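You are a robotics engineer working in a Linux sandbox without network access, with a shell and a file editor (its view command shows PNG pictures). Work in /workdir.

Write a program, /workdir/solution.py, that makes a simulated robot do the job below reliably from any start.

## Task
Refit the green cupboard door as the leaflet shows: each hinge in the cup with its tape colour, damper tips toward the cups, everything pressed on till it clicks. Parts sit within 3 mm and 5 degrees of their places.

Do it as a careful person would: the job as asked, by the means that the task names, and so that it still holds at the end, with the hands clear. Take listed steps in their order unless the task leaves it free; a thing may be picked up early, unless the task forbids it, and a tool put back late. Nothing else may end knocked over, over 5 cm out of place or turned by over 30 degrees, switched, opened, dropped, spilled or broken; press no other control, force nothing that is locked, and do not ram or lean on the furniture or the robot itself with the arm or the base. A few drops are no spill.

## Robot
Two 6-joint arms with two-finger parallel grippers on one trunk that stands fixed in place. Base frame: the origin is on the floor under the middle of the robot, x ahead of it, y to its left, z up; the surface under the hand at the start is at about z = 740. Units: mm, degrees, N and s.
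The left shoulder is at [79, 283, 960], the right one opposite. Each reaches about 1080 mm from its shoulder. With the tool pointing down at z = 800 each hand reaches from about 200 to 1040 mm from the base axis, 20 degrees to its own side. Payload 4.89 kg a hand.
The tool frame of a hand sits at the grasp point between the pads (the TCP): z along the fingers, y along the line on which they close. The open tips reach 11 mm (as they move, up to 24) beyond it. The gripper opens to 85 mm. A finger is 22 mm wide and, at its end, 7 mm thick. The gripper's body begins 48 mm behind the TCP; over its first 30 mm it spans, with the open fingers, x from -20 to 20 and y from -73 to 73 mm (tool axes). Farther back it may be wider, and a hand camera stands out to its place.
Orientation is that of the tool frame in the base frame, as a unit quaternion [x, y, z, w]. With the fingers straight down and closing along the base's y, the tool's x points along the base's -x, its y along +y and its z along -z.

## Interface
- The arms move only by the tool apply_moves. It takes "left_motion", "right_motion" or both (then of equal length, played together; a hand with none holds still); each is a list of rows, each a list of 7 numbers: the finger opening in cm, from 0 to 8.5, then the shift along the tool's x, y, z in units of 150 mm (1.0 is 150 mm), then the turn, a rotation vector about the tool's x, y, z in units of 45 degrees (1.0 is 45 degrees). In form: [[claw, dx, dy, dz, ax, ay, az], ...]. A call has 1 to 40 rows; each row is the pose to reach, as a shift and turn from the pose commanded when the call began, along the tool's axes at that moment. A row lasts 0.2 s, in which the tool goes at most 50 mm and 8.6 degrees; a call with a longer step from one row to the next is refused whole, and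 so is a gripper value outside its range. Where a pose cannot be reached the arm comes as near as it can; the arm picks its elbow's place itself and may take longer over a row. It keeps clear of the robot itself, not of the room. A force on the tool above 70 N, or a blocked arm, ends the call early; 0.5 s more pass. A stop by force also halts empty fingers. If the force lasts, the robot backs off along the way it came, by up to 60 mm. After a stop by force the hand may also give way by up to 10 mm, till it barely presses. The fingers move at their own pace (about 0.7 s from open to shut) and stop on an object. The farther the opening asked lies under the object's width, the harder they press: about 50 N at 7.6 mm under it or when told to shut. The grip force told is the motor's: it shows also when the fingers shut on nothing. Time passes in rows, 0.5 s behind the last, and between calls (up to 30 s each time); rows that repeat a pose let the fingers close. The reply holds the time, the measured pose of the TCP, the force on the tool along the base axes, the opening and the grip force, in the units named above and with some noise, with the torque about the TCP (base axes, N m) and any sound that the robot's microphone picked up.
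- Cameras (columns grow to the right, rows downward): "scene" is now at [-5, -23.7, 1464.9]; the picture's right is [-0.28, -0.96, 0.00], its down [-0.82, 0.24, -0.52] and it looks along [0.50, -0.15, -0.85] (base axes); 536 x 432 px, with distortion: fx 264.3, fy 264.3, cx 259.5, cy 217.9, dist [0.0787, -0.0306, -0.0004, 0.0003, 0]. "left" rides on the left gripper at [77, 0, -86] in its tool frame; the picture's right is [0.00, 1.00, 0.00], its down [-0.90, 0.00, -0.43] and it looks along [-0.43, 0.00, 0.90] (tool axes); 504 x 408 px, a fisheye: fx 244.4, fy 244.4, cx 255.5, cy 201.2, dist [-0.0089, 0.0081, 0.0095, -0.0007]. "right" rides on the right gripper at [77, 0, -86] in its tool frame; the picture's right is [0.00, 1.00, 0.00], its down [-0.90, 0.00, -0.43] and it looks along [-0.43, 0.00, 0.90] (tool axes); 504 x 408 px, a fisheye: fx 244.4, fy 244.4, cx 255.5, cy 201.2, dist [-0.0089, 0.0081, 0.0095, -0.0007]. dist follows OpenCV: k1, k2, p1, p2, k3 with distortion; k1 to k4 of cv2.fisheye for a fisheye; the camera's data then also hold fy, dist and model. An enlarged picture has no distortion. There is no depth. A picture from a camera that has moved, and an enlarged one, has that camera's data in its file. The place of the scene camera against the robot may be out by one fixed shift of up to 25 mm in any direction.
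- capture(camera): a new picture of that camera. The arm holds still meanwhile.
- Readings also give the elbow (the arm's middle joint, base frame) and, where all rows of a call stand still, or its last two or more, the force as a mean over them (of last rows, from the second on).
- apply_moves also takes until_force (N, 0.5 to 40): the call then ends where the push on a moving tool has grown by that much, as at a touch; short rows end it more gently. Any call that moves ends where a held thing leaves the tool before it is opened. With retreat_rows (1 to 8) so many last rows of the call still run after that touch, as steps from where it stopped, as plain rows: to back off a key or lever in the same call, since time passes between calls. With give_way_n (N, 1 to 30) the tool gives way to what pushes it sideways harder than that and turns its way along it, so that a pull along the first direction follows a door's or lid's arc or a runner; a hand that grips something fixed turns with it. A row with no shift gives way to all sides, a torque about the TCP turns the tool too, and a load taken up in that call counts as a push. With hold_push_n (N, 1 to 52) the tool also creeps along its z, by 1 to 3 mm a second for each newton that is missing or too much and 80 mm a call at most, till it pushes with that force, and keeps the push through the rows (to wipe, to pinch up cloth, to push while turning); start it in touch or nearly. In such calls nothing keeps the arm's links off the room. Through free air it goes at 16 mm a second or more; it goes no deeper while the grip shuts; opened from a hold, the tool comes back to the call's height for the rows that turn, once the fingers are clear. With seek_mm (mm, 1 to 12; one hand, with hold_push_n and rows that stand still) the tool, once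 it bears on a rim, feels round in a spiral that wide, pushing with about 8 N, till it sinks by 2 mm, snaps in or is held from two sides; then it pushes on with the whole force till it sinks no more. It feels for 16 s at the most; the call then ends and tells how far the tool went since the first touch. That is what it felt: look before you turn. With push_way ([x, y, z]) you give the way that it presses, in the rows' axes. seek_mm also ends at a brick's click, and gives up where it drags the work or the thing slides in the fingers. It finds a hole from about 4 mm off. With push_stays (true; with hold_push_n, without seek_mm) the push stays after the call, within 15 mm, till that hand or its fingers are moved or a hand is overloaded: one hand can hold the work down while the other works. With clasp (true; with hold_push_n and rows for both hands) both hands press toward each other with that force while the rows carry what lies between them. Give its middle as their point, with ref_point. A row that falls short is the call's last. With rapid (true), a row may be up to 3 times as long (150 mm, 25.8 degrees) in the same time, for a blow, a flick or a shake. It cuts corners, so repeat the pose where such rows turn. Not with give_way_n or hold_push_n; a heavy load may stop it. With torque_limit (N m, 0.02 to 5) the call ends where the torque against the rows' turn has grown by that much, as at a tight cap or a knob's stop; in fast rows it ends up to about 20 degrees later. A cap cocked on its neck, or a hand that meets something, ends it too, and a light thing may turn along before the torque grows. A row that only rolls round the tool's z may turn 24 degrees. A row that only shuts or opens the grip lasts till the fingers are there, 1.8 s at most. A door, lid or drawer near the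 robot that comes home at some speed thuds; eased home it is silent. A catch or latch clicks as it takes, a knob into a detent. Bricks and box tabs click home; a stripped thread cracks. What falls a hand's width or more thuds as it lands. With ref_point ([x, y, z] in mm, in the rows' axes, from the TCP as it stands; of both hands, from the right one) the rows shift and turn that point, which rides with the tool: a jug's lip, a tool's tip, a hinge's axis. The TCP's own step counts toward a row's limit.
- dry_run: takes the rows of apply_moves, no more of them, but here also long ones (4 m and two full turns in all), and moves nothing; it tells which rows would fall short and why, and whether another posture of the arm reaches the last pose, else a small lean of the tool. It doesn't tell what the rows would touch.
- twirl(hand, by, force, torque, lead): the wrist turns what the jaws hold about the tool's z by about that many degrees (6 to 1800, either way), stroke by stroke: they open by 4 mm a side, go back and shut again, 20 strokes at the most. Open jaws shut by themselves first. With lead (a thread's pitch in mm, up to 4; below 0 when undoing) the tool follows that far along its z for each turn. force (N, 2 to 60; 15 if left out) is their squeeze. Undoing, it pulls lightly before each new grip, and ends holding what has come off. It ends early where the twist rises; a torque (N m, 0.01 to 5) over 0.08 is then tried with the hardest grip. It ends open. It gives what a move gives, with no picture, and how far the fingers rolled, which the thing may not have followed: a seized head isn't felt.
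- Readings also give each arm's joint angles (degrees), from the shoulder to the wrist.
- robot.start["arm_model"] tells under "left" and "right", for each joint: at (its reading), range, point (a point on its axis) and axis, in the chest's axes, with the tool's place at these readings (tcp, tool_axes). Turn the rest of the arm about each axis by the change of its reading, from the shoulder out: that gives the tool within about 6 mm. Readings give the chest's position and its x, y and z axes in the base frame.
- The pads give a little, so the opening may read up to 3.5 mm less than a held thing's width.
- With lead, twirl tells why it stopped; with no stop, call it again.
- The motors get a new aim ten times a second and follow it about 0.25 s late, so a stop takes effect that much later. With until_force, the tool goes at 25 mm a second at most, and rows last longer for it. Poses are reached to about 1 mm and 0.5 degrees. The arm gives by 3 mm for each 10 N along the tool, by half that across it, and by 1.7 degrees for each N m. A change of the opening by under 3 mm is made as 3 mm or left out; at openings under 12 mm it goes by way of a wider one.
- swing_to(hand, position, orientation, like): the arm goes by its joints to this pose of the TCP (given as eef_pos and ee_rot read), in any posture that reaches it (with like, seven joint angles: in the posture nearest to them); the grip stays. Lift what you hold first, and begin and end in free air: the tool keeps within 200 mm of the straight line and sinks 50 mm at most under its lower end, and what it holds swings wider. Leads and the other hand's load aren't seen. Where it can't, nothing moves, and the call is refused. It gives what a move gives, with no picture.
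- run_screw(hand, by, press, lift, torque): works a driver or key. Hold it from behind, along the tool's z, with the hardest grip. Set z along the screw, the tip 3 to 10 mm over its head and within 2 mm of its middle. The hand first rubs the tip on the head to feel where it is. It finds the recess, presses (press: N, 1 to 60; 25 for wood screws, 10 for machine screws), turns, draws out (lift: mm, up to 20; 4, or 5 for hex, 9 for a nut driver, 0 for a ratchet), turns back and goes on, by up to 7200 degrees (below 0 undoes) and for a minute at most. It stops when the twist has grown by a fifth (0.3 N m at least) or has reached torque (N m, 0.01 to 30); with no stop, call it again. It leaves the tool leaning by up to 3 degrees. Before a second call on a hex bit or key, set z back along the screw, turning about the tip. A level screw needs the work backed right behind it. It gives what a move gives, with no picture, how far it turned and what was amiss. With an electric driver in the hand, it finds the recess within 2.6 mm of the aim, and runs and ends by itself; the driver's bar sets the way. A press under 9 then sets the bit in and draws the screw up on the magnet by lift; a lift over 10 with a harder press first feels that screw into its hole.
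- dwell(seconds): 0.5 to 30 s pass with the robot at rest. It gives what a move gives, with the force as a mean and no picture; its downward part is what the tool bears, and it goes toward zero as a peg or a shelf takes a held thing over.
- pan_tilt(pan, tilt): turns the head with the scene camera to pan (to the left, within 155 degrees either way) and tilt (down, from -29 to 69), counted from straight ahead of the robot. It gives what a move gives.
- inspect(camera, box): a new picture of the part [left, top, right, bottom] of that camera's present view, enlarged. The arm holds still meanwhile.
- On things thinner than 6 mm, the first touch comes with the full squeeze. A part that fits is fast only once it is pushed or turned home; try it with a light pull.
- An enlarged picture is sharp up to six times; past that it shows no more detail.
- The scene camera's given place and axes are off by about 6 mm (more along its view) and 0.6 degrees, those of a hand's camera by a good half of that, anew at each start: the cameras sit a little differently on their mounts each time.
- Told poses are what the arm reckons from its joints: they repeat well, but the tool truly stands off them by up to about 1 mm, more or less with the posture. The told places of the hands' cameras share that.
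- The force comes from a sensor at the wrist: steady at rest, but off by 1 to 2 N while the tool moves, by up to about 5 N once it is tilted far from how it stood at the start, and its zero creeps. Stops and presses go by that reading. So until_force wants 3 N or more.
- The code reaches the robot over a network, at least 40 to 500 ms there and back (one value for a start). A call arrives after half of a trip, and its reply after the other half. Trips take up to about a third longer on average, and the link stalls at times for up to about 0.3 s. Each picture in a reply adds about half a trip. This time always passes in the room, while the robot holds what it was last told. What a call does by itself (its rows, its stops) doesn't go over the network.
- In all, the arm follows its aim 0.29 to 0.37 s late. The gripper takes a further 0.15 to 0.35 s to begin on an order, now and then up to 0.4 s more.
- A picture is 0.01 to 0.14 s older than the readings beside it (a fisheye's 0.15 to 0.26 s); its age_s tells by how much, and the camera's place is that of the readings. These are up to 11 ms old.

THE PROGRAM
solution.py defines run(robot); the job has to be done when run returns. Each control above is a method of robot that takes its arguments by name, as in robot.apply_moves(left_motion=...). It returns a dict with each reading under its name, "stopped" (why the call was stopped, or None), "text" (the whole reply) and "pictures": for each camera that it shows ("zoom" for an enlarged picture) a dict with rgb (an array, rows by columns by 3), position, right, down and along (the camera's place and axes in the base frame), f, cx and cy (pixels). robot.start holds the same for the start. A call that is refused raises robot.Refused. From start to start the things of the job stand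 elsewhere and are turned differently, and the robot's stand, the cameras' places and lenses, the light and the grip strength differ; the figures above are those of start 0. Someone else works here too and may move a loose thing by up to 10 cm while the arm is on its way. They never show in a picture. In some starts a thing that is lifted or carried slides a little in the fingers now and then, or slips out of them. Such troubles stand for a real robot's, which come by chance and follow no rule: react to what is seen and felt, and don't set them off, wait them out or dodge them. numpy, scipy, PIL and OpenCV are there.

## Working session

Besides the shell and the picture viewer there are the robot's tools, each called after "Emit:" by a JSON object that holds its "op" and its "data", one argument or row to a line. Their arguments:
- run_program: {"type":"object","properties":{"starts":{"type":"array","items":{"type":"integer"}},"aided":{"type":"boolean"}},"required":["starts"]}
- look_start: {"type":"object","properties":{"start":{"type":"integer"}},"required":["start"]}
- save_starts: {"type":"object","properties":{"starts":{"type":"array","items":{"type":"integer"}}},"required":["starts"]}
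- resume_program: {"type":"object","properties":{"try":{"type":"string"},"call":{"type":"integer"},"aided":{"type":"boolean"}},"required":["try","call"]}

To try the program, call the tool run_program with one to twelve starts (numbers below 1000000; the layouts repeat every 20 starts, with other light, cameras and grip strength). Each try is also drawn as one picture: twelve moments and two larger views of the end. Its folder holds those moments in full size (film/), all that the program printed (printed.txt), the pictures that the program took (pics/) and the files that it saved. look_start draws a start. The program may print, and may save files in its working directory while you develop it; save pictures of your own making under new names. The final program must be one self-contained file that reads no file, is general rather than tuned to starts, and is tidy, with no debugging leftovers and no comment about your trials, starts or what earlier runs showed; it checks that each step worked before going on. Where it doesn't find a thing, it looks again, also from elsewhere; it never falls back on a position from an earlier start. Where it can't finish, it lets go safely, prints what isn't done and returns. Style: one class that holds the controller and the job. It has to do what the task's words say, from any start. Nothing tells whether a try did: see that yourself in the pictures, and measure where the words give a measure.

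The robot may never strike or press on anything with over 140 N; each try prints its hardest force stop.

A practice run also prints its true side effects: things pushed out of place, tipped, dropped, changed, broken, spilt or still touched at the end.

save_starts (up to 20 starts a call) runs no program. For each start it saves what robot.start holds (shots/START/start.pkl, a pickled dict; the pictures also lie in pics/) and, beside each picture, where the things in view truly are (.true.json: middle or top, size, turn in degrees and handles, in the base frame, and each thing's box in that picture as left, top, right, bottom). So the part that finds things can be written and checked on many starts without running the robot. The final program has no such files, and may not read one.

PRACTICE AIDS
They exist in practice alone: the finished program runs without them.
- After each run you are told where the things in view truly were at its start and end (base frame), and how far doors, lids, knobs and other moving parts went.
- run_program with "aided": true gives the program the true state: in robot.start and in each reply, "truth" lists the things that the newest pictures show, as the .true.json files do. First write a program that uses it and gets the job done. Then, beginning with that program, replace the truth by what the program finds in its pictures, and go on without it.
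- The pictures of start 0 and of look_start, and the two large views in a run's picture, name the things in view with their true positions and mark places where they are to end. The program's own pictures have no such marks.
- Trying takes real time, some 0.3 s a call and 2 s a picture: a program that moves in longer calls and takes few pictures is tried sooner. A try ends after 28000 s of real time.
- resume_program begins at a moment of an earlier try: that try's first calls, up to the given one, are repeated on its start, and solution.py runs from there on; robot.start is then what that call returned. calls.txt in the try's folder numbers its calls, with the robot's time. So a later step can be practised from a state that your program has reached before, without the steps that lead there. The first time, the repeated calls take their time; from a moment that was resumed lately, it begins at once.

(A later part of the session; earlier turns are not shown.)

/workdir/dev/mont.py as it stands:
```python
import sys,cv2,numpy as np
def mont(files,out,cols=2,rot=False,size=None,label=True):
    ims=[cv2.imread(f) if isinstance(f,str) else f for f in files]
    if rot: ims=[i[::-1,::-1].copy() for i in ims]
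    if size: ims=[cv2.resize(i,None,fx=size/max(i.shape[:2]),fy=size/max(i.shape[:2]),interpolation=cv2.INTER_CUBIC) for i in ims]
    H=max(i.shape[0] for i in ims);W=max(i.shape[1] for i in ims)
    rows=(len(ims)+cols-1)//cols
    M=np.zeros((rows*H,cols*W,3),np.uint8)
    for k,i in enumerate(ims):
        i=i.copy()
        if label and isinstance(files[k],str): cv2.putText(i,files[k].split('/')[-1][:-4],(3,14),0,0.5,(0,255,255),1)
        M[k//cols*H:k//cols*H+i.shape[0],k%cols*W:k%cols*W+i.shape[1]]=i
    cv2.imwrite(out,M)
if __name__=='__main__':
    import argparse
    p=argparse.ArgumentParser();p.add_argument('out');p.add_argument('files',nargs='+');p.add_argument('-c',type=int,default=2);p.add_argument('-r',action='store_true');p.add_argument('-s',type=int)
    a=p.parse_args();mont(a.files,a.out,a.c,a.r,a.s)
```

```bash
cd /workdir; cat dev/g4.py; cat dev/off.py; cat dev/o
```

```text
# ---------------------------------------------------------------- room for the hand

FULL_OPENING = 85.0


def finger_reach(opening):
    """How far the finger tips stand out beyond the TCP."""
    return float(np.sqrt(57.5 ** 2 - (opening / 2 - 5.5) ** 2) - 33)


@functools.lru_cache(None)
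def finger_shape(opening):
    inner, tip, solids = opening / 2, finger_reach(opening), []
    for s in SIDES:
        solids += [box((-11, 11), (s * inner, s * (inner + 7.5)), (tip - 37.5, tip)),
                   box((-7.5, 7.5), (s * (inner + 7.5), s * (inner + 14)), (tip - 37, tip - 5)),
                   box((-15, 15), (s * inner, s * (inner + 32)), (tip - 62, tip - 37), spacing=50)]
    return shape(solids + [box((-22, 22), (-75, 75), (-85, -42), spacing=50)])


@functools.lru_cache(None)
def gripper_shape(opening):
    """The fingers with the gripper's body and the camera."""
    return shape(finger_shape(opening).solids + [box((-41, 41), (-44, 44), (-150, -76), spacing=50),
                                                 box((-58, 103), (-30, 30), (-116, -73), spacing=50)])


def boxes_of(things):
    return (np.concatenate([pose @ body.frames for body, pose in things]),
            np.concatenate([body.halves for body, _ in things]))


def box_gaps(first, first_halves, second, second_halves):
    """The widest gap along any separating axis, for pairs of boxes."""
    a, b = first[:, :3, :3].transpose(0, 2, 1), second[:, :3, :3].transpose(0, 2, 1)
    crossed = np.cross(a[:, :, None], b[:, None]).reshape(-1, 9, 3)
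    length = np.linalg.norm(crossed, axis=2, keepdims=True)
    axes = np.concatenate([a, b, np.where(length > 0.01, crossed / (length + 1e-9), a[:, :1])], 1)
    extent = lambda rot, halves: (np.abs(axes @ rot.transpose(0, 2, 1)) @ halves[..., None])[..., 0]
    distance = np.abs(axes @ (first[:, :3, 3] - second[:, :3, 3])[..., None])[..., 0]
    return (distance - extent(a, first_halves) - extent(b, second_halves)).max(1)


def clearance(frames, halves, obstacles, enough):
    """The least gap, up to `enough`, between each set of moving boxes and the obstacles."""
    gaps = np.full(len(frames), float(enough))
    extent = (np.abs(frames[..., :3, :3]) @ halves[..., None])[..., 0] + enough
    low, high = frames[..., :3, 3] - extent, frames[..., :3, 3] + extent
    for other, other_half in zip(*obstacles):
        other_extent = np.abs(other[:3, :3]) @ other_half
        near = ((low < other[:3, 3] + other_extent) & (high > other[:3, 3] - other_extent)).all(2)
        sets, members = np.nonzero(near & (gaps > -1)[:, None])
        if len(sets):
            np.minimum.at(gaps, sets, box_gaps(frames[sets, members], halves[members],
                                               np.broadcast_to(other, (len(sets), 4, 4)), other_half[None]))
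    return gaps


def arm_boxes(arm, poses, links):
    """Boxes round the upper arm, the forearm and the three wrist housings."""
    elbow, wrist_start, wrist, centre = links.transpose(1, 0, 2)
    aside = wrist - wrist_start
    starts = np.stack([arm.base + aside, elbow, wrist_start, wrist, centre], 1)
    ends = np.stack([elbow + aside, wrist_start, wrist, centre, poses[:, :3, 3] - 150 * poses[:, :3, 2]], 1)
    along = unit(ends - starts)
    across = unit(np.cross(along, Z + 1e-3 * X))
    frames = np.tile(np.eye(4), (*along.shape[:2], 1, 1))
    frames[..., :3, :] = np.stack([along, across, np.cross(along, across), (starts + ends) / 2], -1)
    frames[:, 4, :3, 3] -= 30 * along[:, 4]
    lengths = np.array([arm.upper + 140, arm.fore + 100, abs(arm.offset) + 100, arm.wrist + 110, arm.tool - 90])
    return frames, np.column_stack([lengths / 2, [70, 50, 50, 50, 50], [70, 50, 50, 50, 50]])


def room(arm, poses, opening, obstacles, load=None, enough=12):
    """For tool poses: the gap to the obstacles, and the margin of the arm's reach."""
    _, margin, links = solve_arm(arm, poses)
    for pose in arm.barred:
        margin[(np.linalg.norm(((poses - pose) @ [[0, 80], [0, 0], [-arm.tool, -90], [1, 1]])[:, :3], axis=1)
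                < (45, 70)).all(1)] = -1
    frames, halves = boxes_of([(gripper_shape(round(opening)), np.eye(4))] + ([load] if load else []))
    arm_frames, arm_halves = arm_boxes(arm, poses, links)
    frames = np.concatenate([poses[:, None] @ frames, arm_frames[:, 1:]], 1)
    gaps = np.full(len(poses), -1.0)
    gaps[margin > 0] = clearance(frames[margin > 0], np.vstack([halves, arm_halves[1:]]), obstacles, enough)
    return gaps, margin


def glide(arm, a, b, step=35.0, turn_step=7.0):
    """Tool poses on the straight way from a to b, along which the last joint turns evenly."""
    first, last = solve_arm(arm, [a, b])[0][:, 5]
    axis, angle = unit(np.cross(a[:3, 2], b[:3, 2])), angle_between(a[:3, 2], b[:3, 2])
    count = int(max(apart(a, b)[0] / step, apart(a, b)[1] / turn_step)) + 1
    while True:
        shares = np.arange(1, count + 1) / count
        poses = [frame((turn(axis, angle * k) @ a)[:3, :3], a[:3, 3] + (b[:3, 3] - a[:3, 3]) * k) for k in shares]
        rolls = solve_arm(arm, poses)[0][:, 5]
        poses = [p @ turn(Z, arm.side * (roll - first - (last - first) * k)) for p, k, roll in zip(poses, shares, rolls)]
        worst = max(apart(p, q)[1] for p, q in zip([a] + poses, poses))
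        if worst <= turn_step or count > 300:
            return poses if worst <= turn_step else None
        count = int(count * worst / turn_step) + 1


def line(a, b, step):
    """Poses on a short way from a to b."""
    change = untwist(inverse(a) @ b)
    count = int(max(np.linalg.norm(change[:3]) / step, np.degrees(np.linalg.norm(change[3:])) / 4)) + 1
    return [a @ twist(change * k / count) for k in range(1, count + 1)]


# ---------------------------------------------------------------- ways to hold the parts

def face_points(low, high):
    """Points a millimetre apart on the rectangle between two corners."""
    return np.array(list(itertools.product(*(np.arange(a + 0.5, b) if b > a else [a] for a, b in zip(low, high)))))


def list_grasps(body, axis, width, face, balance, ample, least=0.22, angle_step=10, final=True):
    """Grasps that close along an axis of the part; face is what the pads may touch, seen in its middle plane."""
    found = []
    for angle, flip in itertools.product(range(-180, 180, angle_step), (0, 180)):
        down = -turn(axis, angle)[:3, 2]
        rot = frame(np.column_stack([np.cross(axis, down), axis, down])) @ turn(Z, flip)
        points, middle = face @ rot[:3, :3], rot[:3, 0] @ balance
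        for across in middle + np.arange(-30, 31, 3 if len(face) < 100 else 5):
            under = points[np.abs(points[:, 0] - across) < 11]
            if not len(under):
                continue
            for tip in np.arange(under[:, 2].min() + 3.5, under[:, 2].max() + 7, 2.0)[:10]:
                touched = under[under[:, 2] < tip]
                if len(touched) > least * ample:
                    cost = 2.5 * max(0, 1 - len(touched) / ample) ** 2 + ((touched[:, 0].mean() - middle) / 22) ** 2
                    cost += 0.02 * max(0, tip - points[:, 2].max()) + 0.01 * abs(across - middle)
                    found.append((rot @ shift(across, points[0, 1], tip - finger_reach(width)), cost))
    poses, costs = map(np.array, zip(*found))
    hand = gripper_shape(round(width + 2))
    free = clearance(poses[:, None] @ hand.frames, hand.halves, boxes_of([(body, np.eye(4))]), 1) > 0.3
    keep = free & (costs < 2.2)
    return Record(poses=poses[keep], costs=costs[keep], axis=axis, width=width, balance=balance, final=final)


def prepare_handling():
    """For each kind: its grasps, its place on a cup, the way in, and the faces it can be put down on."""
    HINGE.grasps = [list_grasps(HINGE, Y, 18.2, face_points((11, 0, 5), (85, 0, 18)), (26, 0, 12), 220)]
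    FLANGE_COVER.grasps = [
        list_grasps(FLANGE_COVER, Y, 70, face_points((-10, 0, 0.5), (10, 0, 9.5)), (0, 0, 6), 140),
        list_grasps(FLANGE_COVER, X, 23, face_points((0, -33, 4), (0, 33, 9.5)), (0, 0, 6), 110)]
    DAMPER.grasps = [
        list_grasps(DAMPER, Y, 25, face_points((-13, 0, 0.5), (13, 0, 22.5)), (0, 0, 15), 300),
        list_grasps(DAMPER, X, 40.5, face_points((-5.8, -4.5, 13.5), (-5.8, 4.5, 22.5)), (0, 0, 18), 81, 0.9,
                    final=False)]
    end_face = face_points((0, -12, 0.5), (0, 12, 13))
    end_face = end_face[(np.abs(end_face[:, 1]) > 9.5) | (end_face[:, 2] > 10)]
    ARM_COVER.grasps = [list_grasps(ARM_COVER, Y, 25, face_points((-13, 0, 0.5), (13, 0, 12.5)), (0, 0, 9), 190),
                        list_grasps(ARM_COVER, X, 26.9, end_face, (0, 0, 9), 90, 0.4, final=False)]
    BUFFER.grasps = [list_grasps(BUFFER, Y, 14, face_points((-4, 0, 0), (4, 0, 9)), (0, 0, 4.5), 72, 0.6, 4)]
    for body, seat, entry, top in ((HINGE, (0, 0, 0.9), 11.3, (-9.5, 0, 1.6)), (FLANGE_COVER, (-9.5, 0, -0.9), 3, (0, 0, 10.6)),
                                   (DAMPER, (34.6, 0, 9.3), 10, (0, 0, 24.1)), (ARM_COVER, (66.6, 0, 9.35), 10, (0, 0, 13.3)),
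                                   (BUFFER, (0, 0, 0), 7.3, (0, 0, 10.9))):
        body.seat, body.entry, body.top = np.array(seat, float), entry, np.array(top)
        body.slack, body.proud = (2.0, 4.0) if body is BUFFER else (0.0, 2.5)
    HINGE.rests = [(turn(Y, -9)[:3, 2], 0)]
    FLANGE_COVER.rests = ARM_COVER.rests = [(Z, 0), (X, 1), (-X, 1), (-Z, 2)]
    DAMPER.rests = [(Z, 0), (-X, 1), (Y, 1), (-Y, 1), (-Z, 2)]
    BUFFER.rests = [(X, 0), (-Z, 1)]


def equivalents(body, pose, spins=24):
    """The poses in which a symmetric part looks the same."""
    return np.array([pose @ turn(Z, angle) for angle in np.linspace(0, 360, body.turns or spins, endpoint=False)])


def middle_of(part):
    return carry(part.pose, part.body.centre)


def stances(part, family, final):
    """Poses from which to plan a grasp, with a price: the part's own, and one into which the jaws may right it."""
    up = part.pose[2, :3]
    if not part.body.turns:
        level = part.pose @ turn(Z, np.degrees(np.arctan2(up[1], up[0])))
        return [(level @ turn(Z, angle), 0) for angle in ((0, -18, 18) if abs(up[2]) < 0.8 else range(0, 180, 30))]
    slope = abs(angle_between(family.axis, up) - 90)
    if final or not 8 < slope < 36:
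        return [(part.pose, 0)]
    righting = tipped(family.axis, family.axis - up * (up @ family.axis))
    return [(part.pose, 0), (part.pose @ shift(family.balance) @ righting @ inverse(shift(family.balance)), 0.5 + slope / 30)]


def rank_of(part):
    """How many turns over the part is from lying right."""
    return max(part.body.rests, key=lambda rest: rest[0] @ part.pose[2, :3])[1] if part.body.turns else 0


def tilts(poses):
    """How far the tool leans from pointing straight down."""
    return np.degrees(np.arccos(np.clip(-poses[..., 2, 2], -1, 1)))


def tightness(gaps, margins):
    """A cost for little room and for joints near their ends."""
    cost = 1.5 * np.maximum(0, 1 - gaps / 3) ** 2 + np.maximum(0, 1 - margins / 12) ** 2
    return np.where((gaps > 0.5) & (margins > 2), cost, np.inf)
# offline access to a run made with the Dev class
import pickle,glob,sys,json,time,os
sys.path.insert(0,'/workdir/dev')
from mont import mont
np.set_printoptions(precision=2,suppress=True,linewidth=170)
BODY={b.name:b for b in KINDS}
def rundir(r):
    return r if '/' in str(r) else sorted(glob.glob(f'/workdir/runs/*{r}'))[-1]
def load_run(r,name='state.pkl'):
    r=rundir(r); d=pickle.load(open(f'{r}/{name}','rb'))
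    files=sorted(glob.glob(f'{r}/pics/*_zoom.png'),key=lambda f:int(f.split('/')[-1].split('_')[0]))
    shots=d.get('shots',{}); order=sorted(shots)
    def view(n):
        f=files[order.index(n)]; m=shots[n]; j=json.load(open(f[:-3]+'json'))
        v=view_of(j,cv2.imread(f)[:,:,::-1].copy()); v.hand=m['hand']; v.pose=m['pose']; v.grey=m['grey']; v.tool=m['tool']
        v.screens=[(finger_shape(round(m['gap'])),m['tool'])]; v.point=m['point']; v.half=m['half']; v.file=f
        return v
    return Record(d=d,view=view,shots=shots,dir=r)
def draw(v,items,scale=1.0,gain=True):
    im=v.rgb[:,:,::-1].copy()
    if gain: im=(255*(im/255.)**0.7).astype(np.uint8)
    im=cv2.resize(im,None,fx=scale,fy=scale,interpolation=cv2.INTER_CUBIC)
    for body,pose in items:
        T=inverse(v.pose)@pose
        i,p,soft=visible_edges(body,inverse(T)[:3,3])
        for q,s in zip((project(v,carry(T,p))+.5)*scale-.5,soft):
            if abs(q).max()<5000: cv2.circle(im,(int(q[0]*16),int(q[1]*16)),16,(0,255,255) if s else (0,0,255),-1,cv2.LINE_AA,4)
    return im
def deg(T): return untwist(T)*[1,1,1,57.296,57.296,57.296]
def fitter_of(R):
    if not hasattr(HINGE,'lies'):
        for b in KINDS: prepare_search(b)
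        prepare_handling()
    class Off(DoorFitter):
        def plan(s,part,goals,final):
            p=super().plan(part,goals,final)
            if p.cost<np.inf: p.ptilt=tilts(part.pose@p.pick)
            return p
    e=Off.__new__(Off); vars(e).update(R.d)
    for a in e.arms.values(): vars(a).setdefault('barred',[])
    e.parts=[Record(**{**p,'body':BODY[p['body']]}) for p in R.d['parts']]
    e.held=e.parts[R.d['held'][0]] if R.d['held'] else None
    return e
def examinations(R):
    out=[];z=[]
    for l in open(R.dir+'/log.txt'):
        if ' zoom' in l: z.append(int(l[1:].split()[0]))
        if '> examine' in l: out.append((z[-3:],l.strip()))
    return out
def show_plan(p):
    if p.cost==np.inf: return 'none'
    return 'cost %.2f %s w%.0f open%.0f tilt %.0f/%.0f tip %s'%(p.cost,p.hand[0],p.family.width,p.opening,getattr(p,'ptilt',-1),tilts(p.goal@p.grasp),carry(p.grasp,(0,0,finger_reach(p.family.width))).round(1))
#!/bin/bash
# run a snippet (stdin) with the solution code and offline tools
cd /workdir; cat dev/g[0-9].py dev/off.py - > /tmp/o_$$.py; OMP_NUM_THREADS=1 python3 /tmp/o_$$.py "$@"; rm /tmp/o_$$.py
```

Emit:
{"op": "resume_program", "data": {
  "try": "010_start20",
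  "call": 136,
  "aided": true
}}

```text
start 20: the program ran to its end; ended at 1538 s after 587 calls; force stops 0; side effects: none; picture: runs/015_start20/film.png
truly, at the start (base frame, mm): blue taped hinge middle [561.0, 136.0, 766.0], turned -86.0 degrees; yellow taped hinge middle [291.0, -402.0, 754.0], turned -3.0 degrees; flange cover middle [472.0, 246.0, 745.0], turned 135.0 degrees; flange cover middle [540.0, -490.0, 751.0], turned -143.0 degrees; hinge damper middle [312.0, 212.0, 756.0], turned -137.0 degrees; hinge damper middle [320.0, -555.0, 752.0], turned -171.0 degrees; arm cover middle [405.0, 159.0, 757.0], turned 137.0 degrees; arm cover middle [380.0, -359.0, 751.0], turned 115.0 degrees; door buffer middle [273.0, -169.0, 747.0], turned 25.0 degrees; door buffer middle [618.0, -220.0, 747.0], turned -24.0 degrees; leaflet middle [778.0, -215.0, 873.0], turned -90.0 degrees; green cupboard door middle [425.0, -130.0, 761.0], turned -90.0 degrees; fittings board middle [444.0, 149.0, 752.0], turned -88.0 degrees; fittings board middle [455.0, -415.0, 752.0], turned -90.0 degrees
truly, at the end (base frame, mm): blue taped hinge middle [556.0, -24.0, 776.0], turned -90.0 degrees; yellow taped hinge middle [558.0, -234.0, 776.0], turned -89.0 degrees; flange cover middle [502.0, -25.0, 777.0], turned 90.0 degrees; flange cover middle [502.0, -235.0, 777.0], turned 91.0 degrees; hinge damper middle [540.0, -24.0, 793.0], turned -89.0 degrees; hinge damper middle [541.0, -234.0, 793.0], turned -90.0 degrees; arm cover middle [578.0, -24.0, 788.0], turned -90.0 degrees; arm cover middle [579.0, -234.0, 788.0], turned 90.0 degrees; door buffer middle [337.0, -280.0, 773.0], turned -68.0 degrees; green cupboard door middle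 [425.0, -130.0, 761.0], turned -90.0 degrees; fittings board middle [455.0, -415.0, 752.0], turned -90.0 degrees; leaflet middle [778.0, -215.0, 873.0], turned -90.0 degrees
Trying again: there is no clear way for the right hand.
Trying again: there is no clear way for the right hand.
Trying again: there is no clear way for the left hand.
Trying again: there is no clear way for the left hand.
Trying again: there is no clear way for the left hand.
Trying again: there is no clear way for the left hand.
Trying again: there is no clear way for the left hand.
Trying again: there is no clear way for the left hand.
Trying again: there is no clear way for the left hand.
```

View /workdir/runs/015_start20/film.png

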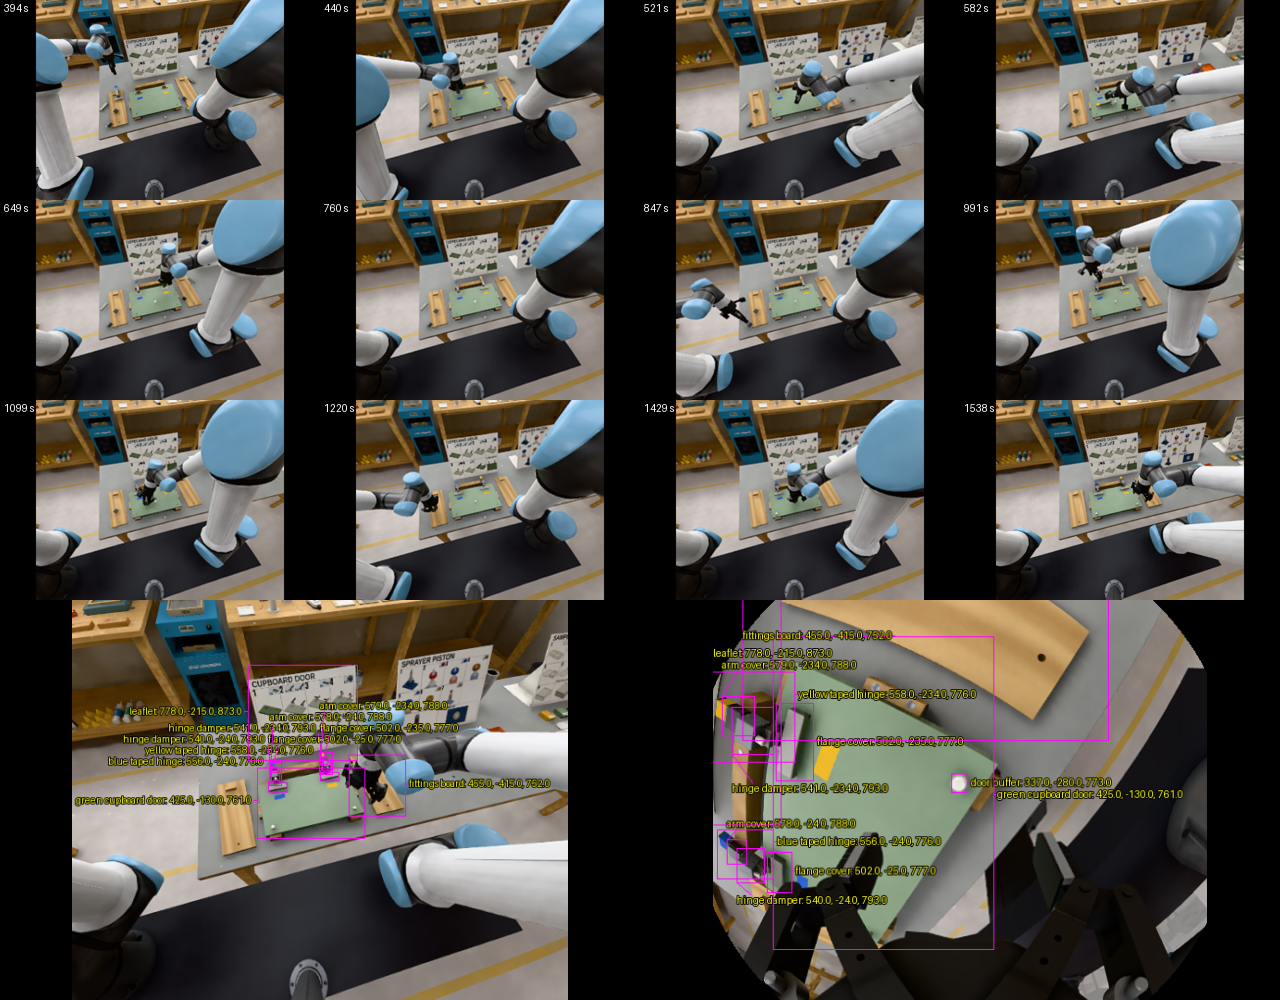

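```bash
cd /workdir/runs/015_start20; grep -E '^  >|dry' log.txt | cut -c1-200
```

```text
  > STATE 0 [2s]
  > plan hinge 1 True cost 0.00 l w18 open30 tilt 0/0 tip [26.  0.  8.] [2s]
  > confirm hinge 0.75 371.50 [ 0.03 -0.09  0.04] 0.04 [10s]
  > held 0.74 [ 0.23  0.08 -0.59 -0.   -0.84 -0.02] [35s]
  > rival 0.75 [ 0.94 -0.13 -2.47 -0.02 -2.85  0.04] [35s]
  > door 0.81 153.00 [-0.12  0.07  0.08] 0.02 [38s]
  > over [ 0.18  0.6  13.62] [46s]
  > touch [ 0.18 -0.2   0.72] 0 [55s]
  > door 0.85 112.00 [-0.13 -0.17 -0.03] 0.03 [66s]
  > offset 0.72 [0.07 0.05 0.7 ] [-0.02  0.98  0.07] [66s]
  > tips touch [-0.08  0.2  -1.26] -0.55 [80s]
  > tips push 25 -1.95 1 [87s]
  > tips push 51 -2.15 1 [94s]
  > door 0.65 356.00 [ 0.08 -0.05  0.02] -0.11 [128s]
  > offset 0.65 [-0.14 -0.06 -0.22] [0.04 0.05 0.48] [128s]
  > STATE 36 [128s]
  > aside buffer cost 0.14 r w14 open26 tilt 2/2 tip [-3.8 -0.   1.4] [128s]
  > confirm buffer 0.81 95.00 [-0.12 -0.07  0.03] 0.00 [148s]
  > examine right [ 401.21 -128.84  779.05] (buffer 0.80 35.26 [ 400.1  -131.31  779.05] 90.12) [209s]
  > STATE 60 [209s]
  > plan hinge -1 False cost 1.88 r w18 open30 tilt 63/61 tip [27.9  0.  11.3] [210s]
#61 dry 25 right hand would fall short: row 15, 16, 17, 18, 19, 20, 21, 22, 23, 24, 25 (row 15: the arm would meet the robot's body; short by
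#62 dry 27 right hand would fall short: row 15, 16, 17, 18, 19, 20, 21, 22, 23, 24, 25, 26, 27 (row 15: the arm would meet the robot's body; 
#63 dry 29 right hand would fall short: row 16, 17, 18, 19, 20, 21, 22, 23, 24, 25, 26, 27, 28, 29 (row 16: the arm would meet the robot's bo
#64 dry 17 right hand would fall short: row 11, 12, 13, 14, 15, 16, 17 (row 11: the arm would meet the robot's body; short by 37.0 mm and 7.0
#65 dry 20 right hand would fall short: row 16, 17, 18, 19, 20 (row 16: the arm would meet the robot's body; short by 64.0 mm and 0.0 degrees
#66 dry 25 right hand would fall short: row 15, 16, 17, 18, 19, 20, 21, 22, 23, 24, 25 (row 15: the arm would meet the robot's body; short by
  > TROUBLE there is no clear way for the right hand [216s]
  > STATE 66 [216s]
  > plan hinge -1 False cost 1.99 r w18 open30 tilt 54/51 tip [27.9  0.  10.9] [217s]
#67 dry 24 right hand would fall short: row 14, 15, 16, 17, 18, 19, 20, 21, 22, 23, 24 (row 14: the arm would meet the robot's body; short by
#68 dry 26 right hand would fall short: row 15, 16, 17, 18, 19, 20, 21, 22, 23, 24, 25, 26 (row 15: the arm would meet the robot's body; shor
#69 dry 25 right hand would fall short: row 23, 24, 25 (row 23: the arm would meet the robot's body; short by 6.0 mm and 0.0 degrees; no clea
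#70 dry 28 right hand would fall short: row 16, 17, 18, 19, 20, 21, 22, 23, 24, 25, 26, 27, 28 (row 16: the arm would meet the robot's body; 
#71 dry 26 right hand would fall short: row 24, 25, 26 (row 24: the arm would meet the robot's body; short by 16.0 mm and 0.0 degrees; no cle
#72 dry 30 right hand would fall short: row 18, 19, 20, 21, 22, 23, 24, 25, 26, 27, 28, 29, 30 (row 18: the arm would meet the robot's body; 
  > TROUBLE there is no clear way for the right hand [222s]
  > STATE 72 [222s]
  > plan hinge -1 False cost 2.11 r w18 open30 tilt 61/59 tip [26.  0. 12.] [223s]
  > confirm hinge 0.81 310.00 [-0.81 -0.42 -0.06] 0.05 [233s]
  > examine right [401.18 -54.05 783.82] (hinge 0.68 118.55 [401.55 -53.27 784.07] 8.76) [310s]
  > STATE 94 [310s]
  > plan hinge -1 True cost 0.03 r w18 open30 tilt 9/0 tip [26.  0.  8.] [311s]
  > confirm hinge 0.72 380.50 [ 0.04 -0.5  -0.3 ] 0.04 [322s]
  > held 0.63 [ 0.04  0.06 -1.26  0.03 -1.56 -0.06] [359s]
  > rival 0.68 [ 0.77 -0.19 -3.48  0.02 -2.12 -0.05] [359s]
  > door 0.87 151.00 [ 0.12 -0.16  0.06] -0.06 [363s]
  > over [ 0.15  0.1  13.48] [371s]
  > touch [-0.08 -0.74  1.22] 1 [381s]
  > door 0.86 111.00 [ 0.45 -0.24  0.02] -0.07 [393s]
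  > offset 0.69 [-0.05 -0.49  0.1 ] [0.3  0.33 0.4 ] [394s]
  > tips touch [ 0.75 -0.03  1.69] 1.79 [409s]
  > tips push 25 0.39 1 [417s]
  > tips push 51 -0.01 2 [425s]
  > door 0.58 264.00 [1.06 0.41 0.24] -0.03 [461s]
  > offset 0.66 [-0.77 -0.18  0.14] [ 0.4  -0.29  0.3 ] [462s]
  > STATE 130 [462s]
  > plan flange cover -1 True cost 0.15 r w70 open82 tilt 9/0 tip [0.  0.  3.5] [462s]
  > confirm flange cover 0.90 111.50 [ 0.05 -0.08 -0.05] 0.07 [467s]
  > held 0.76 [ 0.45  0.    0.33 -0.03 -0.02  0.04] [494s]
  > rival 0.85 [-0.94 -0.97  1.9  -0.03  2.81  0.05] [494s]
  > door 0.72 255.00 [ 1.19 -0.06 -0.11] 0.03 [497s]
  > held 0.84 [-0.11  0.15 -0.12 -0.01 -0.98  0.03] [503s]
  > rival 0.85 [ 1.29  0.67 -1.48 -0.03 -3.5   0.02] [503s]
  > door 0.78 256.00 [ 0.9   0.03 -0.03] 0.04 [505s]
  > over [0.49 0.58 9.82] [514s]
  > touch [0.41 0.47 8.83] 2 [519s]
  > seek [-3.28 -3.15  2.55] 2 [540s]
  > door 0.70 360.00 [ 0.92  0.34 -0.01] 0.00 [549s]
  > offset 0.75 [-0.66 -1.92 -0.22] [-1.33 -1.36  0.96] [550s]
  > tips touch [-0.53 -0.13  3.09] 3.09 [559s]
  > tips push 25 1.29 3 [565s]
  > tips push 51 1.19 3 [572s]
  > door 0.73 763.50 [1.2  0.78 0.28] 0.05 [601s]
  > offset 0.67 [-0.67 -0.4   0.49] [-0.39  0.07  0.82] [601s]
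  > STATE 171 [601s]
  > plan flange cover 1 True cost 0.97 l w70 open82 tilt 0/0 tip [10.   0.   3.5] [601s]
  > confirm flange cover 0.93 111.50 [ 0.   -0.02  0.06] 0.02 [615s]
  > held 0.78 [-0.22  0.04  0.11  0.03  1.25  0.04] [639s]
  > rival 0.86 [-2.04  0.11 -1.76  0.02  2.95  0.02] [639s]
  > door 0.72 437.50 [0.6  0.65 0.02] -0.02 [641s]
  > over [-1.42  0.04  6.09] [650s]
  > touch [-1.42 -0.31  4.49] 3 [655s]
  > seek [-4.63 -0.38 -0.15] 3 [679s]
  > door 0.70 411.00 [-1.09  0.44  0.02] 0.06 [688s]
  > offset 0.85 [-0.95  0.01  0.72] [-0.33 -1.84 -0.45] [688s]
  > tips touch [-0.05  0.14  0.15] 0.86 [698s]
  > tips push 25 0.46 3 [705s]
  > tips push 51 0.06 4 [712s]
  > door 0.74 834.00 [-0.91  0.34  0.22] 0.06 [742s]
  > offset 0.73 [-0.96  0.07  0.62] [-0.1  -0.63 -0.79] [742s]
  > STATE 210 [742s]
  > plan damper 1 True cost 0.21 l w25 open37 tilt 25/0 tip [-0.   0.   8.5] [742s]
  > confirm damper 0.88 102.00 [ 0.15  0.08 -0.04] 0.01 [749s]
#214 dry 28 left hand would fall short: row 16, 17, 18, 19, 20, 21, 22, 23, 24, 25, 26, 27, 28 (row 16: joint 6 at its end (1 is at the should
#215 dry 30 left hand would fall short: row 17, 18, 19, 20, 21, 22, 23, 24, 25, 26, 27, 28, 29, 30 (row 17: joint 6 at its end (1 is at the sh
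#216 dry 32 left hand would fall short: row 18, 19, 20, 21, 22, 23, 24, 25, 26, 27, 28, 29, 30, 31, 32 (row 18: joint 6 at its end (1 is at th
#217 dry 29 left hand would fall short: row 16, 17, 18, 19, 20, 21, 22, 23, 24, 25, 26, 27, 28, 29 (row 16: joint 6 at its end (1 is at the sh
#218 dry 30 left hand would fall short: row 17, 18, 19, 20, 21, 22, 23, 24, 25, 26, 27, 28, 29, 30 (row 17: joint 6 at its end (1 is at the sh
#219 dry 32 left hand would fall short: row 18, 19, 20, 21, 22, 23, 24, 25, 26, 27, 28, 29, 30, 31, 32 (row 18: joint 6 at its end (1 is at th
  > TROUBLE there is no clear way for the left hand [755s]
  > STATE 219 [755s]
  > plan damper 1 True cost 0.21 l w25 open37 tilt 25/0 tip [0.  0.  8.5] [755s]
#220 dry 28 left hand would fall short: row 27, 28 (row 27: joint 6 at its end (1 is at the shoulder); short by 1.0 mm and 133.0 degrees; anot
#221 dry 28 left hand would fall short: row 27, 28 (row 27: joint 6 at its end (1 is at the shoulder); short by 1.0 mm and 133.0 degrees; anot
#222 dry 18 left hand would fall short: row 16, 17, 18 (row 16: joint 6 at its end (1 is at the shoulder); short by 1.0 mm and 134.0 degrees; 
#223 dry 30 left hand would fall short: row 28, 29, 30 (row 28: joint 6 at its end (1 is at the shoulder); short by 1.0 mm and 133.0 degrees; 
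#224 dry 18 left hand would fall short: row 16, 17, 18 (row 16: joint 6 at its end (1 is at the shoulder); short by 1.0 mm and 134.0 degrees; 
#225 dry 18 left hand would fall short: row 16, 17, 18 (row 16: joint 6 at its end (1 is at the shoulder); short by 1.0 mm and 133.0 degrees; 
  > TROUBLE there is no clear way for the left hand [759s]
  > STATE 225 [759s]
  > plan damper 1 True cost 0.33 l w25 open37 tilt 27/10 tip [-0.8  0.  10.5] [759s]
  > confirm damper 0.84 95.00 [0.06 0.17 0.05] 0.01 [763s]
#229 dry 29 left hand would fall short: row 17, 18, 19, 20, 21, 22, 23, 24, 25, 26, 27, 28, 29 (row 17: joint 6 at its end (1 is at the should
#230 dry 30 left hand would fall short: row 17, 18, 19, 20, 21, 22, 23, 24, 25, 26, 27, 28, 29, 30 (row 17: joint 6 at its end (1 is at the sh
#231 dry 30 left hand would fall short: row 17, 18, 19, 20, 21, 22, 23, 24, 25, 26, 27, 28, 29, 30 (row 17: joint 6 at its end (1 is at the sh
#232 dry 31 left hand would fall short: row 18, 19, 20, 21, 22, 23, 24, 25, 26, 27, 28, 29, 30, 31 (row 18: joint 6 at its end (1 is at the sh
#233 dry 32 left hand would fall short: row 18, 19, 20, 21, 22, 23, 24, 25, 26, 27, 28, 29, 30, 31, 32 (row 18: joint 6 at its end (1 is at th
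#234 dry 32 left hand would fall short: row 18, 19, 20, 21, 22, 23, 24, 25, 26, 27, 28, 29, 30, 31, 32 (row 18: joint 6 at its end (1 is at th
  > TROUBLE there is no clear way for the left hand [769s]
  > STATE 234 [769s]
  > plan damper 1 True cost 0.33 l w25 open37 tilt 27/10 tip [-0.8  0.  10.5] [769s]
#235 dry 28 left hand would fall short: row 27, 28 (row 27: joint 6 at its end (1 is at the shoulder); short by 2.0 mm and 137.0 degrees; anot
#236 dry 28 left hand would fall short: row 27, 28 (row 27: joint 6 at its end (1 is at the shoulder); short by 2.0 mm and 137.0 degrees; anot
#237 dry 18 left hand would fall short: row 16, 17, 18 (row 16: joint 6 at its end (1 is at the shoulder); short by 2.0 mm and 136.0 degrees; 
#238 dry 30 left hand would fall short: row 28, 29, 30 (row 28: joint 6 at its end (1 is at the shoulder); short by 2.0 mm and 137.0 degrees; 
#239 dry 18 left hand would fall short: row 16, 17, 18 (row 16: joint 6 at its end (1 is at the shoulder); short by 2.0 mm and 136.0 degrees; 
#240 dry 17 left hand would fall short: row 16, 17 (row 16: joint 6 at its end (1 is at the shoulder); short by 9.0 mm and 137.0 degrees; anot
  > TROUBLE there is no clear way for the left hand [774s]
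  > STATE 240 [774s]
  > plan damper 1 True cost 0.39 l w25 open37 tilt 27/10 tip [ 0.8  0.  10.5] [774s]
#241 dry 18 left hand would fall short: row 16, 17, 18 (row 16: joint 6 at its end (1 is at the shoulder); short by 2.0 mm and 128.0 degrees; 
#242 dry 19 left hand would fall short: row 17, 18, 19 (row 17: joint 6 at its end (1 is at the shoulder); short by 10.0 mm and 129.0 degrees;
#243 dry 20 left hand would fall short: row 16, 17, 18, 19, 20 (row 16: the arm would meet the robot's body; short by 2.0 mm and 15.0 degrees;
#244 dry 21 left hand would fall short: row 18, 19, 20, 21 (row 18: joint 6 at its end (1 is at the shoulder); short by 10.0 mm and 129.0 degr
#245 dry 20 left hand would fall short: row 17, 18, 19, 20 (row 17: joint 6 at its end (1 is at the shoulder); short by 1.0 mm and 129.0 degre
#246 dry 21 left hand would fall short: row 18, 19, 20, 21 (row 18: joint 6 at its end (1 is at the shoulder); short by 13.0 mm and 127.0 degr
  > TROUBLE there is no clear way for the left hand [779s]
  > STATE 246 [779s]
  > plan damper 1 True cost 0.39 l w25 open37 tilt 27/10 tip [ 0.8  0.  10.5] [780s]
  > confirm damper 0.84 102.50 [-0.23 -0.08  0.2 ] 0.01 [784s]
#250 dry 30 left hand would fall short: row 17, 18, 19, 20, 21, 22, 23, 24, 25, 26, 27, 28, 29, 30 (row 17: joint 6 at its end (1 is at the sh
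#251 dry 30 left hand would fall short: row 17, 18, 19, 20, 21, 22, 23, 24, 25, 26, 27, 28, 29, 30 (row 17: joint 6 at its end (1 is at the sh
#252 dry 31 left hand would fall short: row 17, 18, 19, 20, 21, 22, 23, 24, 25, 26, 27, 28, 29, 30, 31 (row 17: joint 6 at its end (1 is at th
#253 dry 32 left hand would fall short: row 18, 19, 20, 21, 22, 23, 24, 25, 26, 27, 28, 29, 30, 31, 32 (row 18: joint 6 at its end (1 is at th
#254 dry 25 left hand would fall short: row 14, 15, 16, 17, 18, 19, 20, 21, 22, 23, 24, 25 (row 14: joint 6 at its end (1 is at the shoulder);
#255 dry 24 left hand would fall short: row 13, 14, 15, 16, 17, 18, 19, 20, 21, 22, 23, 24 (row 13: joint 6 at its end (1 is at the shoulder);
  > TROUBLE there is no clear way for the left hand [790s]
  > STATE 255 [790s]
  > plan damper 1 True cost 0.57 r w25 open37 tilt 25/0 tip [-0.   0.   8.5] [791s]
  > confirm damper 0.77 101.50 [-0.54 -0.54  0.33] 0.05 [807s]
  > held 0.81 [ 0.11  0.11 -0.08  0.   -0.2   0.03] [833s]
  > rival 0.82 [-0.09  0.14 -0.38  0.01 -0.09  0.03] [833s]
  > door 0.73 312.00 [-1.19  0.1   0.04] 0.09 [836s]
  > over [-0.14 -0.35 11.97] [843s]
  > touch [-0.01 -0.01  1.97] 4 [850s]
  > door 0.69 471.00 [-1.19  0.12 -0.01] 0.10 [860s]
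  > offset 0.88 [-0.39 -0.15  1.5 ] [0.46 0.13 0.27] [860s]
  > tips touch [0.45 0.64 0.94] 2.44 [870s]
  > tips push 25 2.04 4 [877s]
  > tips push 51 0.54 5 [884s]
#285 dry 31 right hand would fall short: row 30 (row 30: joint 6 at its end (1 is at the shoulder); short by 17.0 mm and 237.0 degrees; anothe
#286 dry 20 right hand would fall short: row 20 (row 20: joint 6 at its end (1 is at the shoulder); short by 16.0 mm and 237.0 degrees; anothe
#287 dry 22 right hand would fall short: row 20 (row 20: joint 6 at its end (1 is at the shoulder); short by 31.0 mm and 228.0 degrees; anothe
#288 dry 24 right hand would fall short: row 22 (row 22: joint 6 at its end (1 is at the shoulder); short by 23.0 mm and 252.0 degrees; anothe
#289 dry 21 right hand would fall short: row 20 (row 20: joint 6 at its end (1 is at the shoulder); short by 32.0 mm and 235.0 degrees; anothe
#290 dry 22 right hand would fall short: row 20 (row 20: joint 6 at its end (1 is at the shoulder); short by 31.0 mm and 228.0 degrees; anothe
#291 dry 22 right hand would fall short: row 21 (row 21: joint 6 at its end (1 is at the shoulder); short by 22.0 mm and 237.0 degrees; anothe
#292 dry 23 right hand would fall short: row 21 (row 21: joint 6 at its end (1 is at the shoulder); short by 32.0 mm and 235.0 degrees; anothe
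#293 dry 25 right hand would fall short: row 22 (row 22: joint 6 at its end (1 is at the shoulder); short by 25.0 mm and 237.0 degrees; anothe
#294 dry 27 right hand would fall short: row 23 (row 23: joint 6 at its end (1 is at the shoulder); short by 32.0 mm and 235.0 degrees; anothe
#295 dry 22 right hand would fall short: row 21 (row 21: joint 6 at its end (1 is at the shoulder); short by 22.0 mm and 237.0 degrees; anothe
#296 dry 23 right hand would fall short: row 21 (row 21: joint 6 at its end (1 is at the shoulder); short by 32.0 mm and 235.0 degrees; anothe
#297 dry 22 right hand would fall short: row 21 (row 21: joint 6 at its end (1 is at the shoulder); short by 22.0 mm and 237.0 degrees; anothe
#298 dry 23 right hand would fall short: row 21 (row 21: joint 6 at its end (1 is at the shoulder); short by 32.0 mm and 235.0 degrees; anothe
#299 dry 25 right hand would fall short: row 22 (row 22: joint 6 at its end (1 is at the shoulder); short by 25.0 mm and 237.0 degrees; anothe
#300 dry 27 right hand would fall short: row 23 (row 23: joint 6 at its end (1 is at the shoulder); short by 32.0 mm and 235.0 degrees; anothe
#301 dry 22 right hand would fall short: row 21 (row 21: joint 6 at its end (1 is at the shoulder); short by 22.0 mm and 237.0 degrees; anothe
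#302 dry 23 right hand would fall short: row 21 (row 21: joint 6 at its end (1 is at the shoulder); short by 32.0 mm and 235.0 degrees; anothe
#303 dry 22 right hand would fall short: row 21 (row 21: joint 6 at its end (1 is at the shoulder); short by 22.0 mm and 237.0 degrees; anothe
#304 dry 23 right hand would fall short: row 21 (row 21: joint 6 at its end (1 is at the shoulder); short by 32.0 mm and 235.0 degrees; anothe
#305 dry 25 right hand would fall short: row 22 (row 22: joint 6 at its end (1 is at the shoulder); short by 25.0 mm and 237.0 degrees; anothe
#306 dry 27 right hand would fall short: row 23 (row 23: joint 6 at its end (1 is at the shoulder); short by 32.0 mm and 235.0 degrees; anothe
#307 dry 22 right hand would fall short: row 21 (row 21: joint 6 at its end (1 is at the shoulder); short by 22.0 mm and 237.0 degrees; anothe
#308 dry 23 right hand would fall short: row 21 (row 21: joint 6 at its end (1 is at the shoulder); short by 32.0 mm and 235.0 degrees; anothe
#309 dry 22 right hand would fall short: row 21 (row 21: joint 6 at its end (1 is at the shoulder); short by 22.0 mm and 237.0 degrees; anothe
#310 dry 23 right hand would fall short: row 21 (row 21: joint 6 at its end (1 is at the shoulder); short by 32.0 mm and 235.0 degrees; anothe
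#311 dry 25 right hand would fall short: row 22 (row 22: joint 6 at its end (1 is at the shoulder); short by 25.0 mm and 237.0 degrees; anothe
#312 dry 27 right hand would fall short: row 23 (row 23: joint 6 at its end (1 is at the shoulder); short by 32.0 mm and 235.0 degrees; anothe
#313 dry 22 right hand would fall short: row 21 (row 21: joint 6 at its end (1 is at the shoulder); short by 22.0 mm and 237.0 degrees; anothe
#314 dry 23 right hand would fall short: row 21 (row 21: joint 6 at its end (1 is at the shoulder); short by 32.0 mm and 235.0 degrees; anothe
#315 dry 22 right hand would fall short: row 21 (row 21: joint 6 at its end (1 is at the shoulder); short by 22.0 mm and 237.0 degrees; anothe
#316 dry 23 right hand would fall short: row 21 (row 21: joint 6 at its end (1 is at the shoulder); short by 32.0 mm and 235.0 degrees; anothe
#317 dry 25 right hand would fall short: row 22 (row 22: joint 6 at its end (1 is at the shoulder); short by 25.0 mm and 237.0 degrees; anothe
#318 dry 27 right hand would fall short: row 23 (row 23: joint 6 at its end (1 is at the shoulder); short by 32.0 mm and 235.0 degrees; anothe
#319 dry 22 right hand would fall short: row 21 (row 21: joint 6 at its end (1 is at the shoulder); short by 22.0 mm and 237.0 degrees; anothe
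#320 dry 23 right hand would fall short: row 21 (row 21: joint 6 at its end (1 is at the shoulder); short by 32.0 mm and 235.0 degrees; anothe
#321 dry 22 right hand would fall short: row 21 (row 21: joint 6 at its end (1 is at the shoulder); short by 22.0 mm and 237.0 degrees; anothe
#322 dry 23 right hand would fall short: row 21 (row 21: joint 6 at its end (1 is at the shoulder); short by 32.0 mm and 235.0 degrees; anothe
#323 dry 25 right hand would fall short: row 22 (row 22: joint 6 at its end (1 is at the shoulder); short by 25.0 mm and 237.0 degrees; anothe
#324 dry 27 right hand would fall short: row 23 (row 23: joint 6 at its end (1 is at the shoulder); short by 32.0 mm and 235.0 degrees; anothe
#325 dry 22 right hand would fall short: row 21 (row 21: joint 6 at its end (1 is at the shoulder); short by 22.0 mm and 237.0 degrees; anothe
#326 dry 23 right hand would fall short: row 21 (row 21: joint 6 at its end (1 is at the shoulder); short by 32.0 mm and 235.0 degrees; anothe
#327 dry 22 right hand would fall short: row 21 (row 21: joint 6 at its end (1 is at the shoulder); short by 22.0 mm and 237.0 degrees; anothe
#328 dry 23 right hand would fall short: row 21 (row 21: joint 6 at its end (1 is at the shoulder); short by 32.0 mm and 235.0 degrees; anothe
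#329 dry 25 right hand would fall short: row 22 (row 22: joint 6 at its end (1 is at the shoulder); short by 25.0 mm and 237.0 degrees; anothe
#330 dry 27 right hand would fall short: row 23 (row 23: joint 6 at its end (1 is at the shoulder); short by 32.0 mm and 235.0 degrees; anothe
#331 dry 22 right hand would fall short: row 21 (row 21: joint 6 at its end (1 is at the shoulder); short by 22.0 mm and 237.0 degrees; anothe
#332 dry 23 right hand would fall short: row 21 (row 21: joint 6 at its end (1 is at the shoulder); short by 32.0 mm and 235.0 degrees; anothe
#333 dry 22 right hand would fall short: row 21 (row 21: joint 6 at its end (1 is at the shoulder); short by 22.0 mm and 237.0 degrees; anothe
#334 dry 23 right hand would fall short: row 21 (row 21: joint 6 at its end (1 is at the shoulder); short by 32.0 mm and 235.0 degrees; anothe
#335 dry 25 right hand would fall short: row 22 (row 22: joint 6 at its end (1 is at the shoulder); short by 25.0 mm and 237.0 degrees; anothe
#336 dry 27 right hand would fall short: row 23 (row 23: joint 6 at its end (1 is at the shoulder); short by 32.0 mm and 235.0 degrees; anothe
#337 dry 22 right hand would fall short: row 21 (row 21: joint 6 at its end (1 is at the shoulder); short by 22.0 mm and 237.0 degrees; anothe
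#338 dry 23 right hand would fall short: row 21 (row 21: joint 6 at its end (1 is at the shoulder); short by 32.0 mm and 235.0 degrees; anothe
  > door 0.68 1087.50 [-0.94  0.66  0.45] 0.02 [976s]
  > offset 0.75 [-0.43 -0.07  0.55] [ 0.05 -0.18  0.45] [977s]
  > STATE 347 [977s]
  > plan damper -1 True cost 0.13 r w25 open37 tilt 10/10 tip [-1.1  0.   8.5] [977s]
  > confirm damper 0.79 119.50 [-0.09  0.28 -0.12] 0.02 [986s]
  > held 0.80 [ 0.02  0.21 -0.04 -0.01  0.08 -0.01] [1013s]
  > rival 0.84 [ 0.37  0.24 -0.57  0.01 -0.34  0.01] [1014s]
  > door 0.72 437.50 [-0.46  0.61  0.13] 0.06 [1016s]
  > over [-0.33  0.34 11.73] [1024s]
  > touch [-0.03 -0.36  1.53] 5 [1033s]
  > door 0.71 506.50 [-0.57  0.47  0.23] 0.06 [1046s]
  > offset 0.75 [-0.03 -0.53  2.19] [-0.51  0.35 -0.14] [1046s]
  > tips touch [ 0.29 -0.21 -0.62] 1.57 [1063s]
  > tips push 25 1.17 5 [1074s]
  > tips push 51 0.07 6 [1085s]
  > door 0.78 1126.00 [-0.04  0.34 -0.08] 0.18 [1128s]
  > offset 0.83 [-0.02 -0.06  0.25] [-0.44 -0.24 -0.19] [1128s]
  > STATE 383 [1128s]
  > plan arm cover -1 False cost 0.73 r w27 open39 tilt 5/20 tip [ 0.  -2.6  7.3] [1129s]
  > confirm arm cover 0.89 73.50 [-0.07 -0.03 -0.02] 0.01 [1143s]
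  > examine right [401.03 -54.71 779.52] (arm cover 0.90 47.46 [400.81 -54.72 779.25] 0.00) [1213s]
  > STATE 405 [1213s]
  > plan arm cover -1 True cost 0.00 r w25 open37 tilt 0/0 tip [-0.   0.   2.5] [1213s]
  > confirm arm cover 0.94 86.50 [-0.1   0.03 -0.05] 0.01 [1220s]
  > held 0.84 [ 0.19 -0.11 -0.17  0.   -0.01 -0.01] [1246s]
  > rival 0.87 [-0.19 -0.09 -0.77 -0.    0.15 -0.  ] [1246s]
  > door 0.75 383.50 [-0.4   0.37  0.07] 0.10 [1248s]
  > over [ 0.39  0.04 11.24] [1256s]
  > touch [0.35 0.05 1.14] 6 [1263s]
  > door 0.77 426.50 [-0.22  0.25  0.15] 0.12 [1273s]
  > offset 0.96 [0.17 0.21 1.18] [-0.32  0.79  0.01] [1273s]
  > tips touch [-0.06  0.64  0.58] 1.76 [1282s]
  > tips push 25 0.06 7 [1288s]
  > tips push 51 -0.44 7 [1294s]
  > door 0.74 871.50 [ 0.32  0.62 -0.03] 0.14 [1323s]
  > offset 0.92 [-0.15  0.17 -0.02] [-0.69 -0.02 -0.05] [1323s]
  > STATE 441 [1323s]
  > plan arm cover 1 True cost 0.11 l w25 open37 tilt 0/0 tip [0.  0.  4.5] [1323s]
  > confirm arm cover 0.96 98.50 [-0.07  0.01  0.  ] 0.01 [1339s]
  > held 0.54 [-0.23 -0.01  0.11  0.    3.59 -0.  ] [1366s]
  > rival 0.85 [ 3.12 -0.1  -2.12 -0.   -1.44 -0.  ] [1367s]
  > door 0.73 376.50 [-0.76  0.09  0.02] 0.05 [1369s]
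  > held 0.82 [ 0.07  0.12  0.12 -0.    0.84 -0.  ] [1376s]
  > rival 0.86 [ 0.29  0.39  0.48 -0.   -0.32  0.01] [1376s]
  > door 0.75 380.50 [-0.48  0.41  0.07] 0.04 [1379s]
  > over [ 0.04 -0.38 11.86] [1386s]
  > touch [ 0.62  0.03 -0.32] 7 [1394s]
  > door 0.72 422.50 [-0.93  0.44 -0.02] 0.09 [1404s]
  > offset 0.92 [ 0.41  0.42 -0.4 ] [ 0.03 -0.37  0.2 ] [1404s]
  > tips touch [ 0.54 -0.22 -0.03] -0.03 [1413s]
  > tips push 25 -1.73 8 [1419s]
  > tips push 51 -2.13 8 [1426s]
  > door 0.75 895.50 [-0.87  0.61 -0.19] -0.00 [1453s]
  > offset 0.86 [-0.27 -0.05  0.26] [0.35 0.36 0.08] [1453s]
  > STATE 483 [1453s]
  > plan buffer 1 True cost 1.70 l w14 open26 tilt 10/80 tip [-2.4  0.  10.2] [1455s]
  > confirm buffer 0.79 80.00 [-0.35 -0.01 -0.23] 0.02 [1463s]
  > TROUBLE there is no clear way for the left hand [1464s]
  > STATE 486 [1464s]
  > plan buffer 1 True cost 2.41 r w14 open26 tilt 18/72 tip [-2.7  0.   9.9] [1465s]
  > confirm buffer 0.81 85.00 [-0.11 -0.52  0.2 ] 0.02 [1482s]
  > held 0.78 [ 0.03  0.33 -0.06 -0.02  0.5  -0.  ] [1508s]
  > rival 0.83 [-0.13  0.44 -0.36 -0.    0.34 -0.  ] [1508s]
  > door 0.84 76.00 [-1.82 -0.85  0.07] 0.17 [1510s]
  > over [-0.08  0.18  9.11] [1517s]
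  > touch [ 0.02 -0.32  2.11] 8 [1523s]
  > door 0.94 129.00 [-1.61 -0.94  0.09] 0.24 [1532s]
  > offset 0.88 [-0.62 -0.58  0.85] [-0.12 -0.28  0.02] [1532s]
  > tips touch [0.06 0.34 1.54] 2.39 [1543s]
  > tips push 25 1.49 8 [1549s]
  > tips push 51 0.39 9 [1555s]
  > door 0.85 183.00 [-0.51 -0.04 -0.11] 0.08 [1593s]
  > offset 0.82 [-0.15  0.13  0.25] [ 0.32 -0.43 -0.1 ] [1593s]
  > STATE 526 [1593s]
  > plan buffer -1 False cost 0.12 r w14 open26 tilt 2/2 tip [-3.9  0.   4.6] [1595s]
  > confirm buffer 0.88 83.00 [-0.31 -0.27 -0.19] 0.02 [1612s]
  > examine right [ 400.79 -129.45  779.43] (buffer 0.79 33.96 [ 399.6  -126.78  779.52] 89.79) [1661s]
  > STATE 550 [1661s]
  > plan buffer -1 True cost 1.83 r w14 open26 tilt 18/72 tip [-2.7  0.   9.9] [1662s]
  > confirm buffer 0.84 85.00 [ 0.03 -0.19 -0.07] 0.01 [1669s]
  > held 0.87 [ 0.02 -0.22 -0.03  0.01  0.11  0.  ] [1696s]
  > rival 0.89 [-0.25 -0.31 -0.45  0.    0.04  0.  ] [1696s]
  > door 0.86 72.00 [0.09 0.17 0.04] 0.09 [1698s]
  > over [-0.2  -0.69  9.66] [1704s]
  > touch [0.1  0.21 6.96] 9 [1708s]
  > seek [ 0.   -0.13  2.51] 9 [1715s]
  > door 0.86 143.50 [-0.31  0.43  0.05] 0.17 [1724s]
  > offset 0.85 [ 0.07 -0.24  2.3 ] [ 0.27  0.97 -0.37] [1724s]
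  > tips touch [ 0.73  0.74 -0.01] 2.29 [1737s]
  > tips push 25 0.69 10 [1743s]
  > tips push 51 0.49 10 [1748s]
  > door 0.85 150.00 [0.32 0.15 0.28] 0.05 [1775s]
  > offset 0.86 [-0.11 -0.24  0.62] [ 0.24  0.02 -0.06] [1775s]
```

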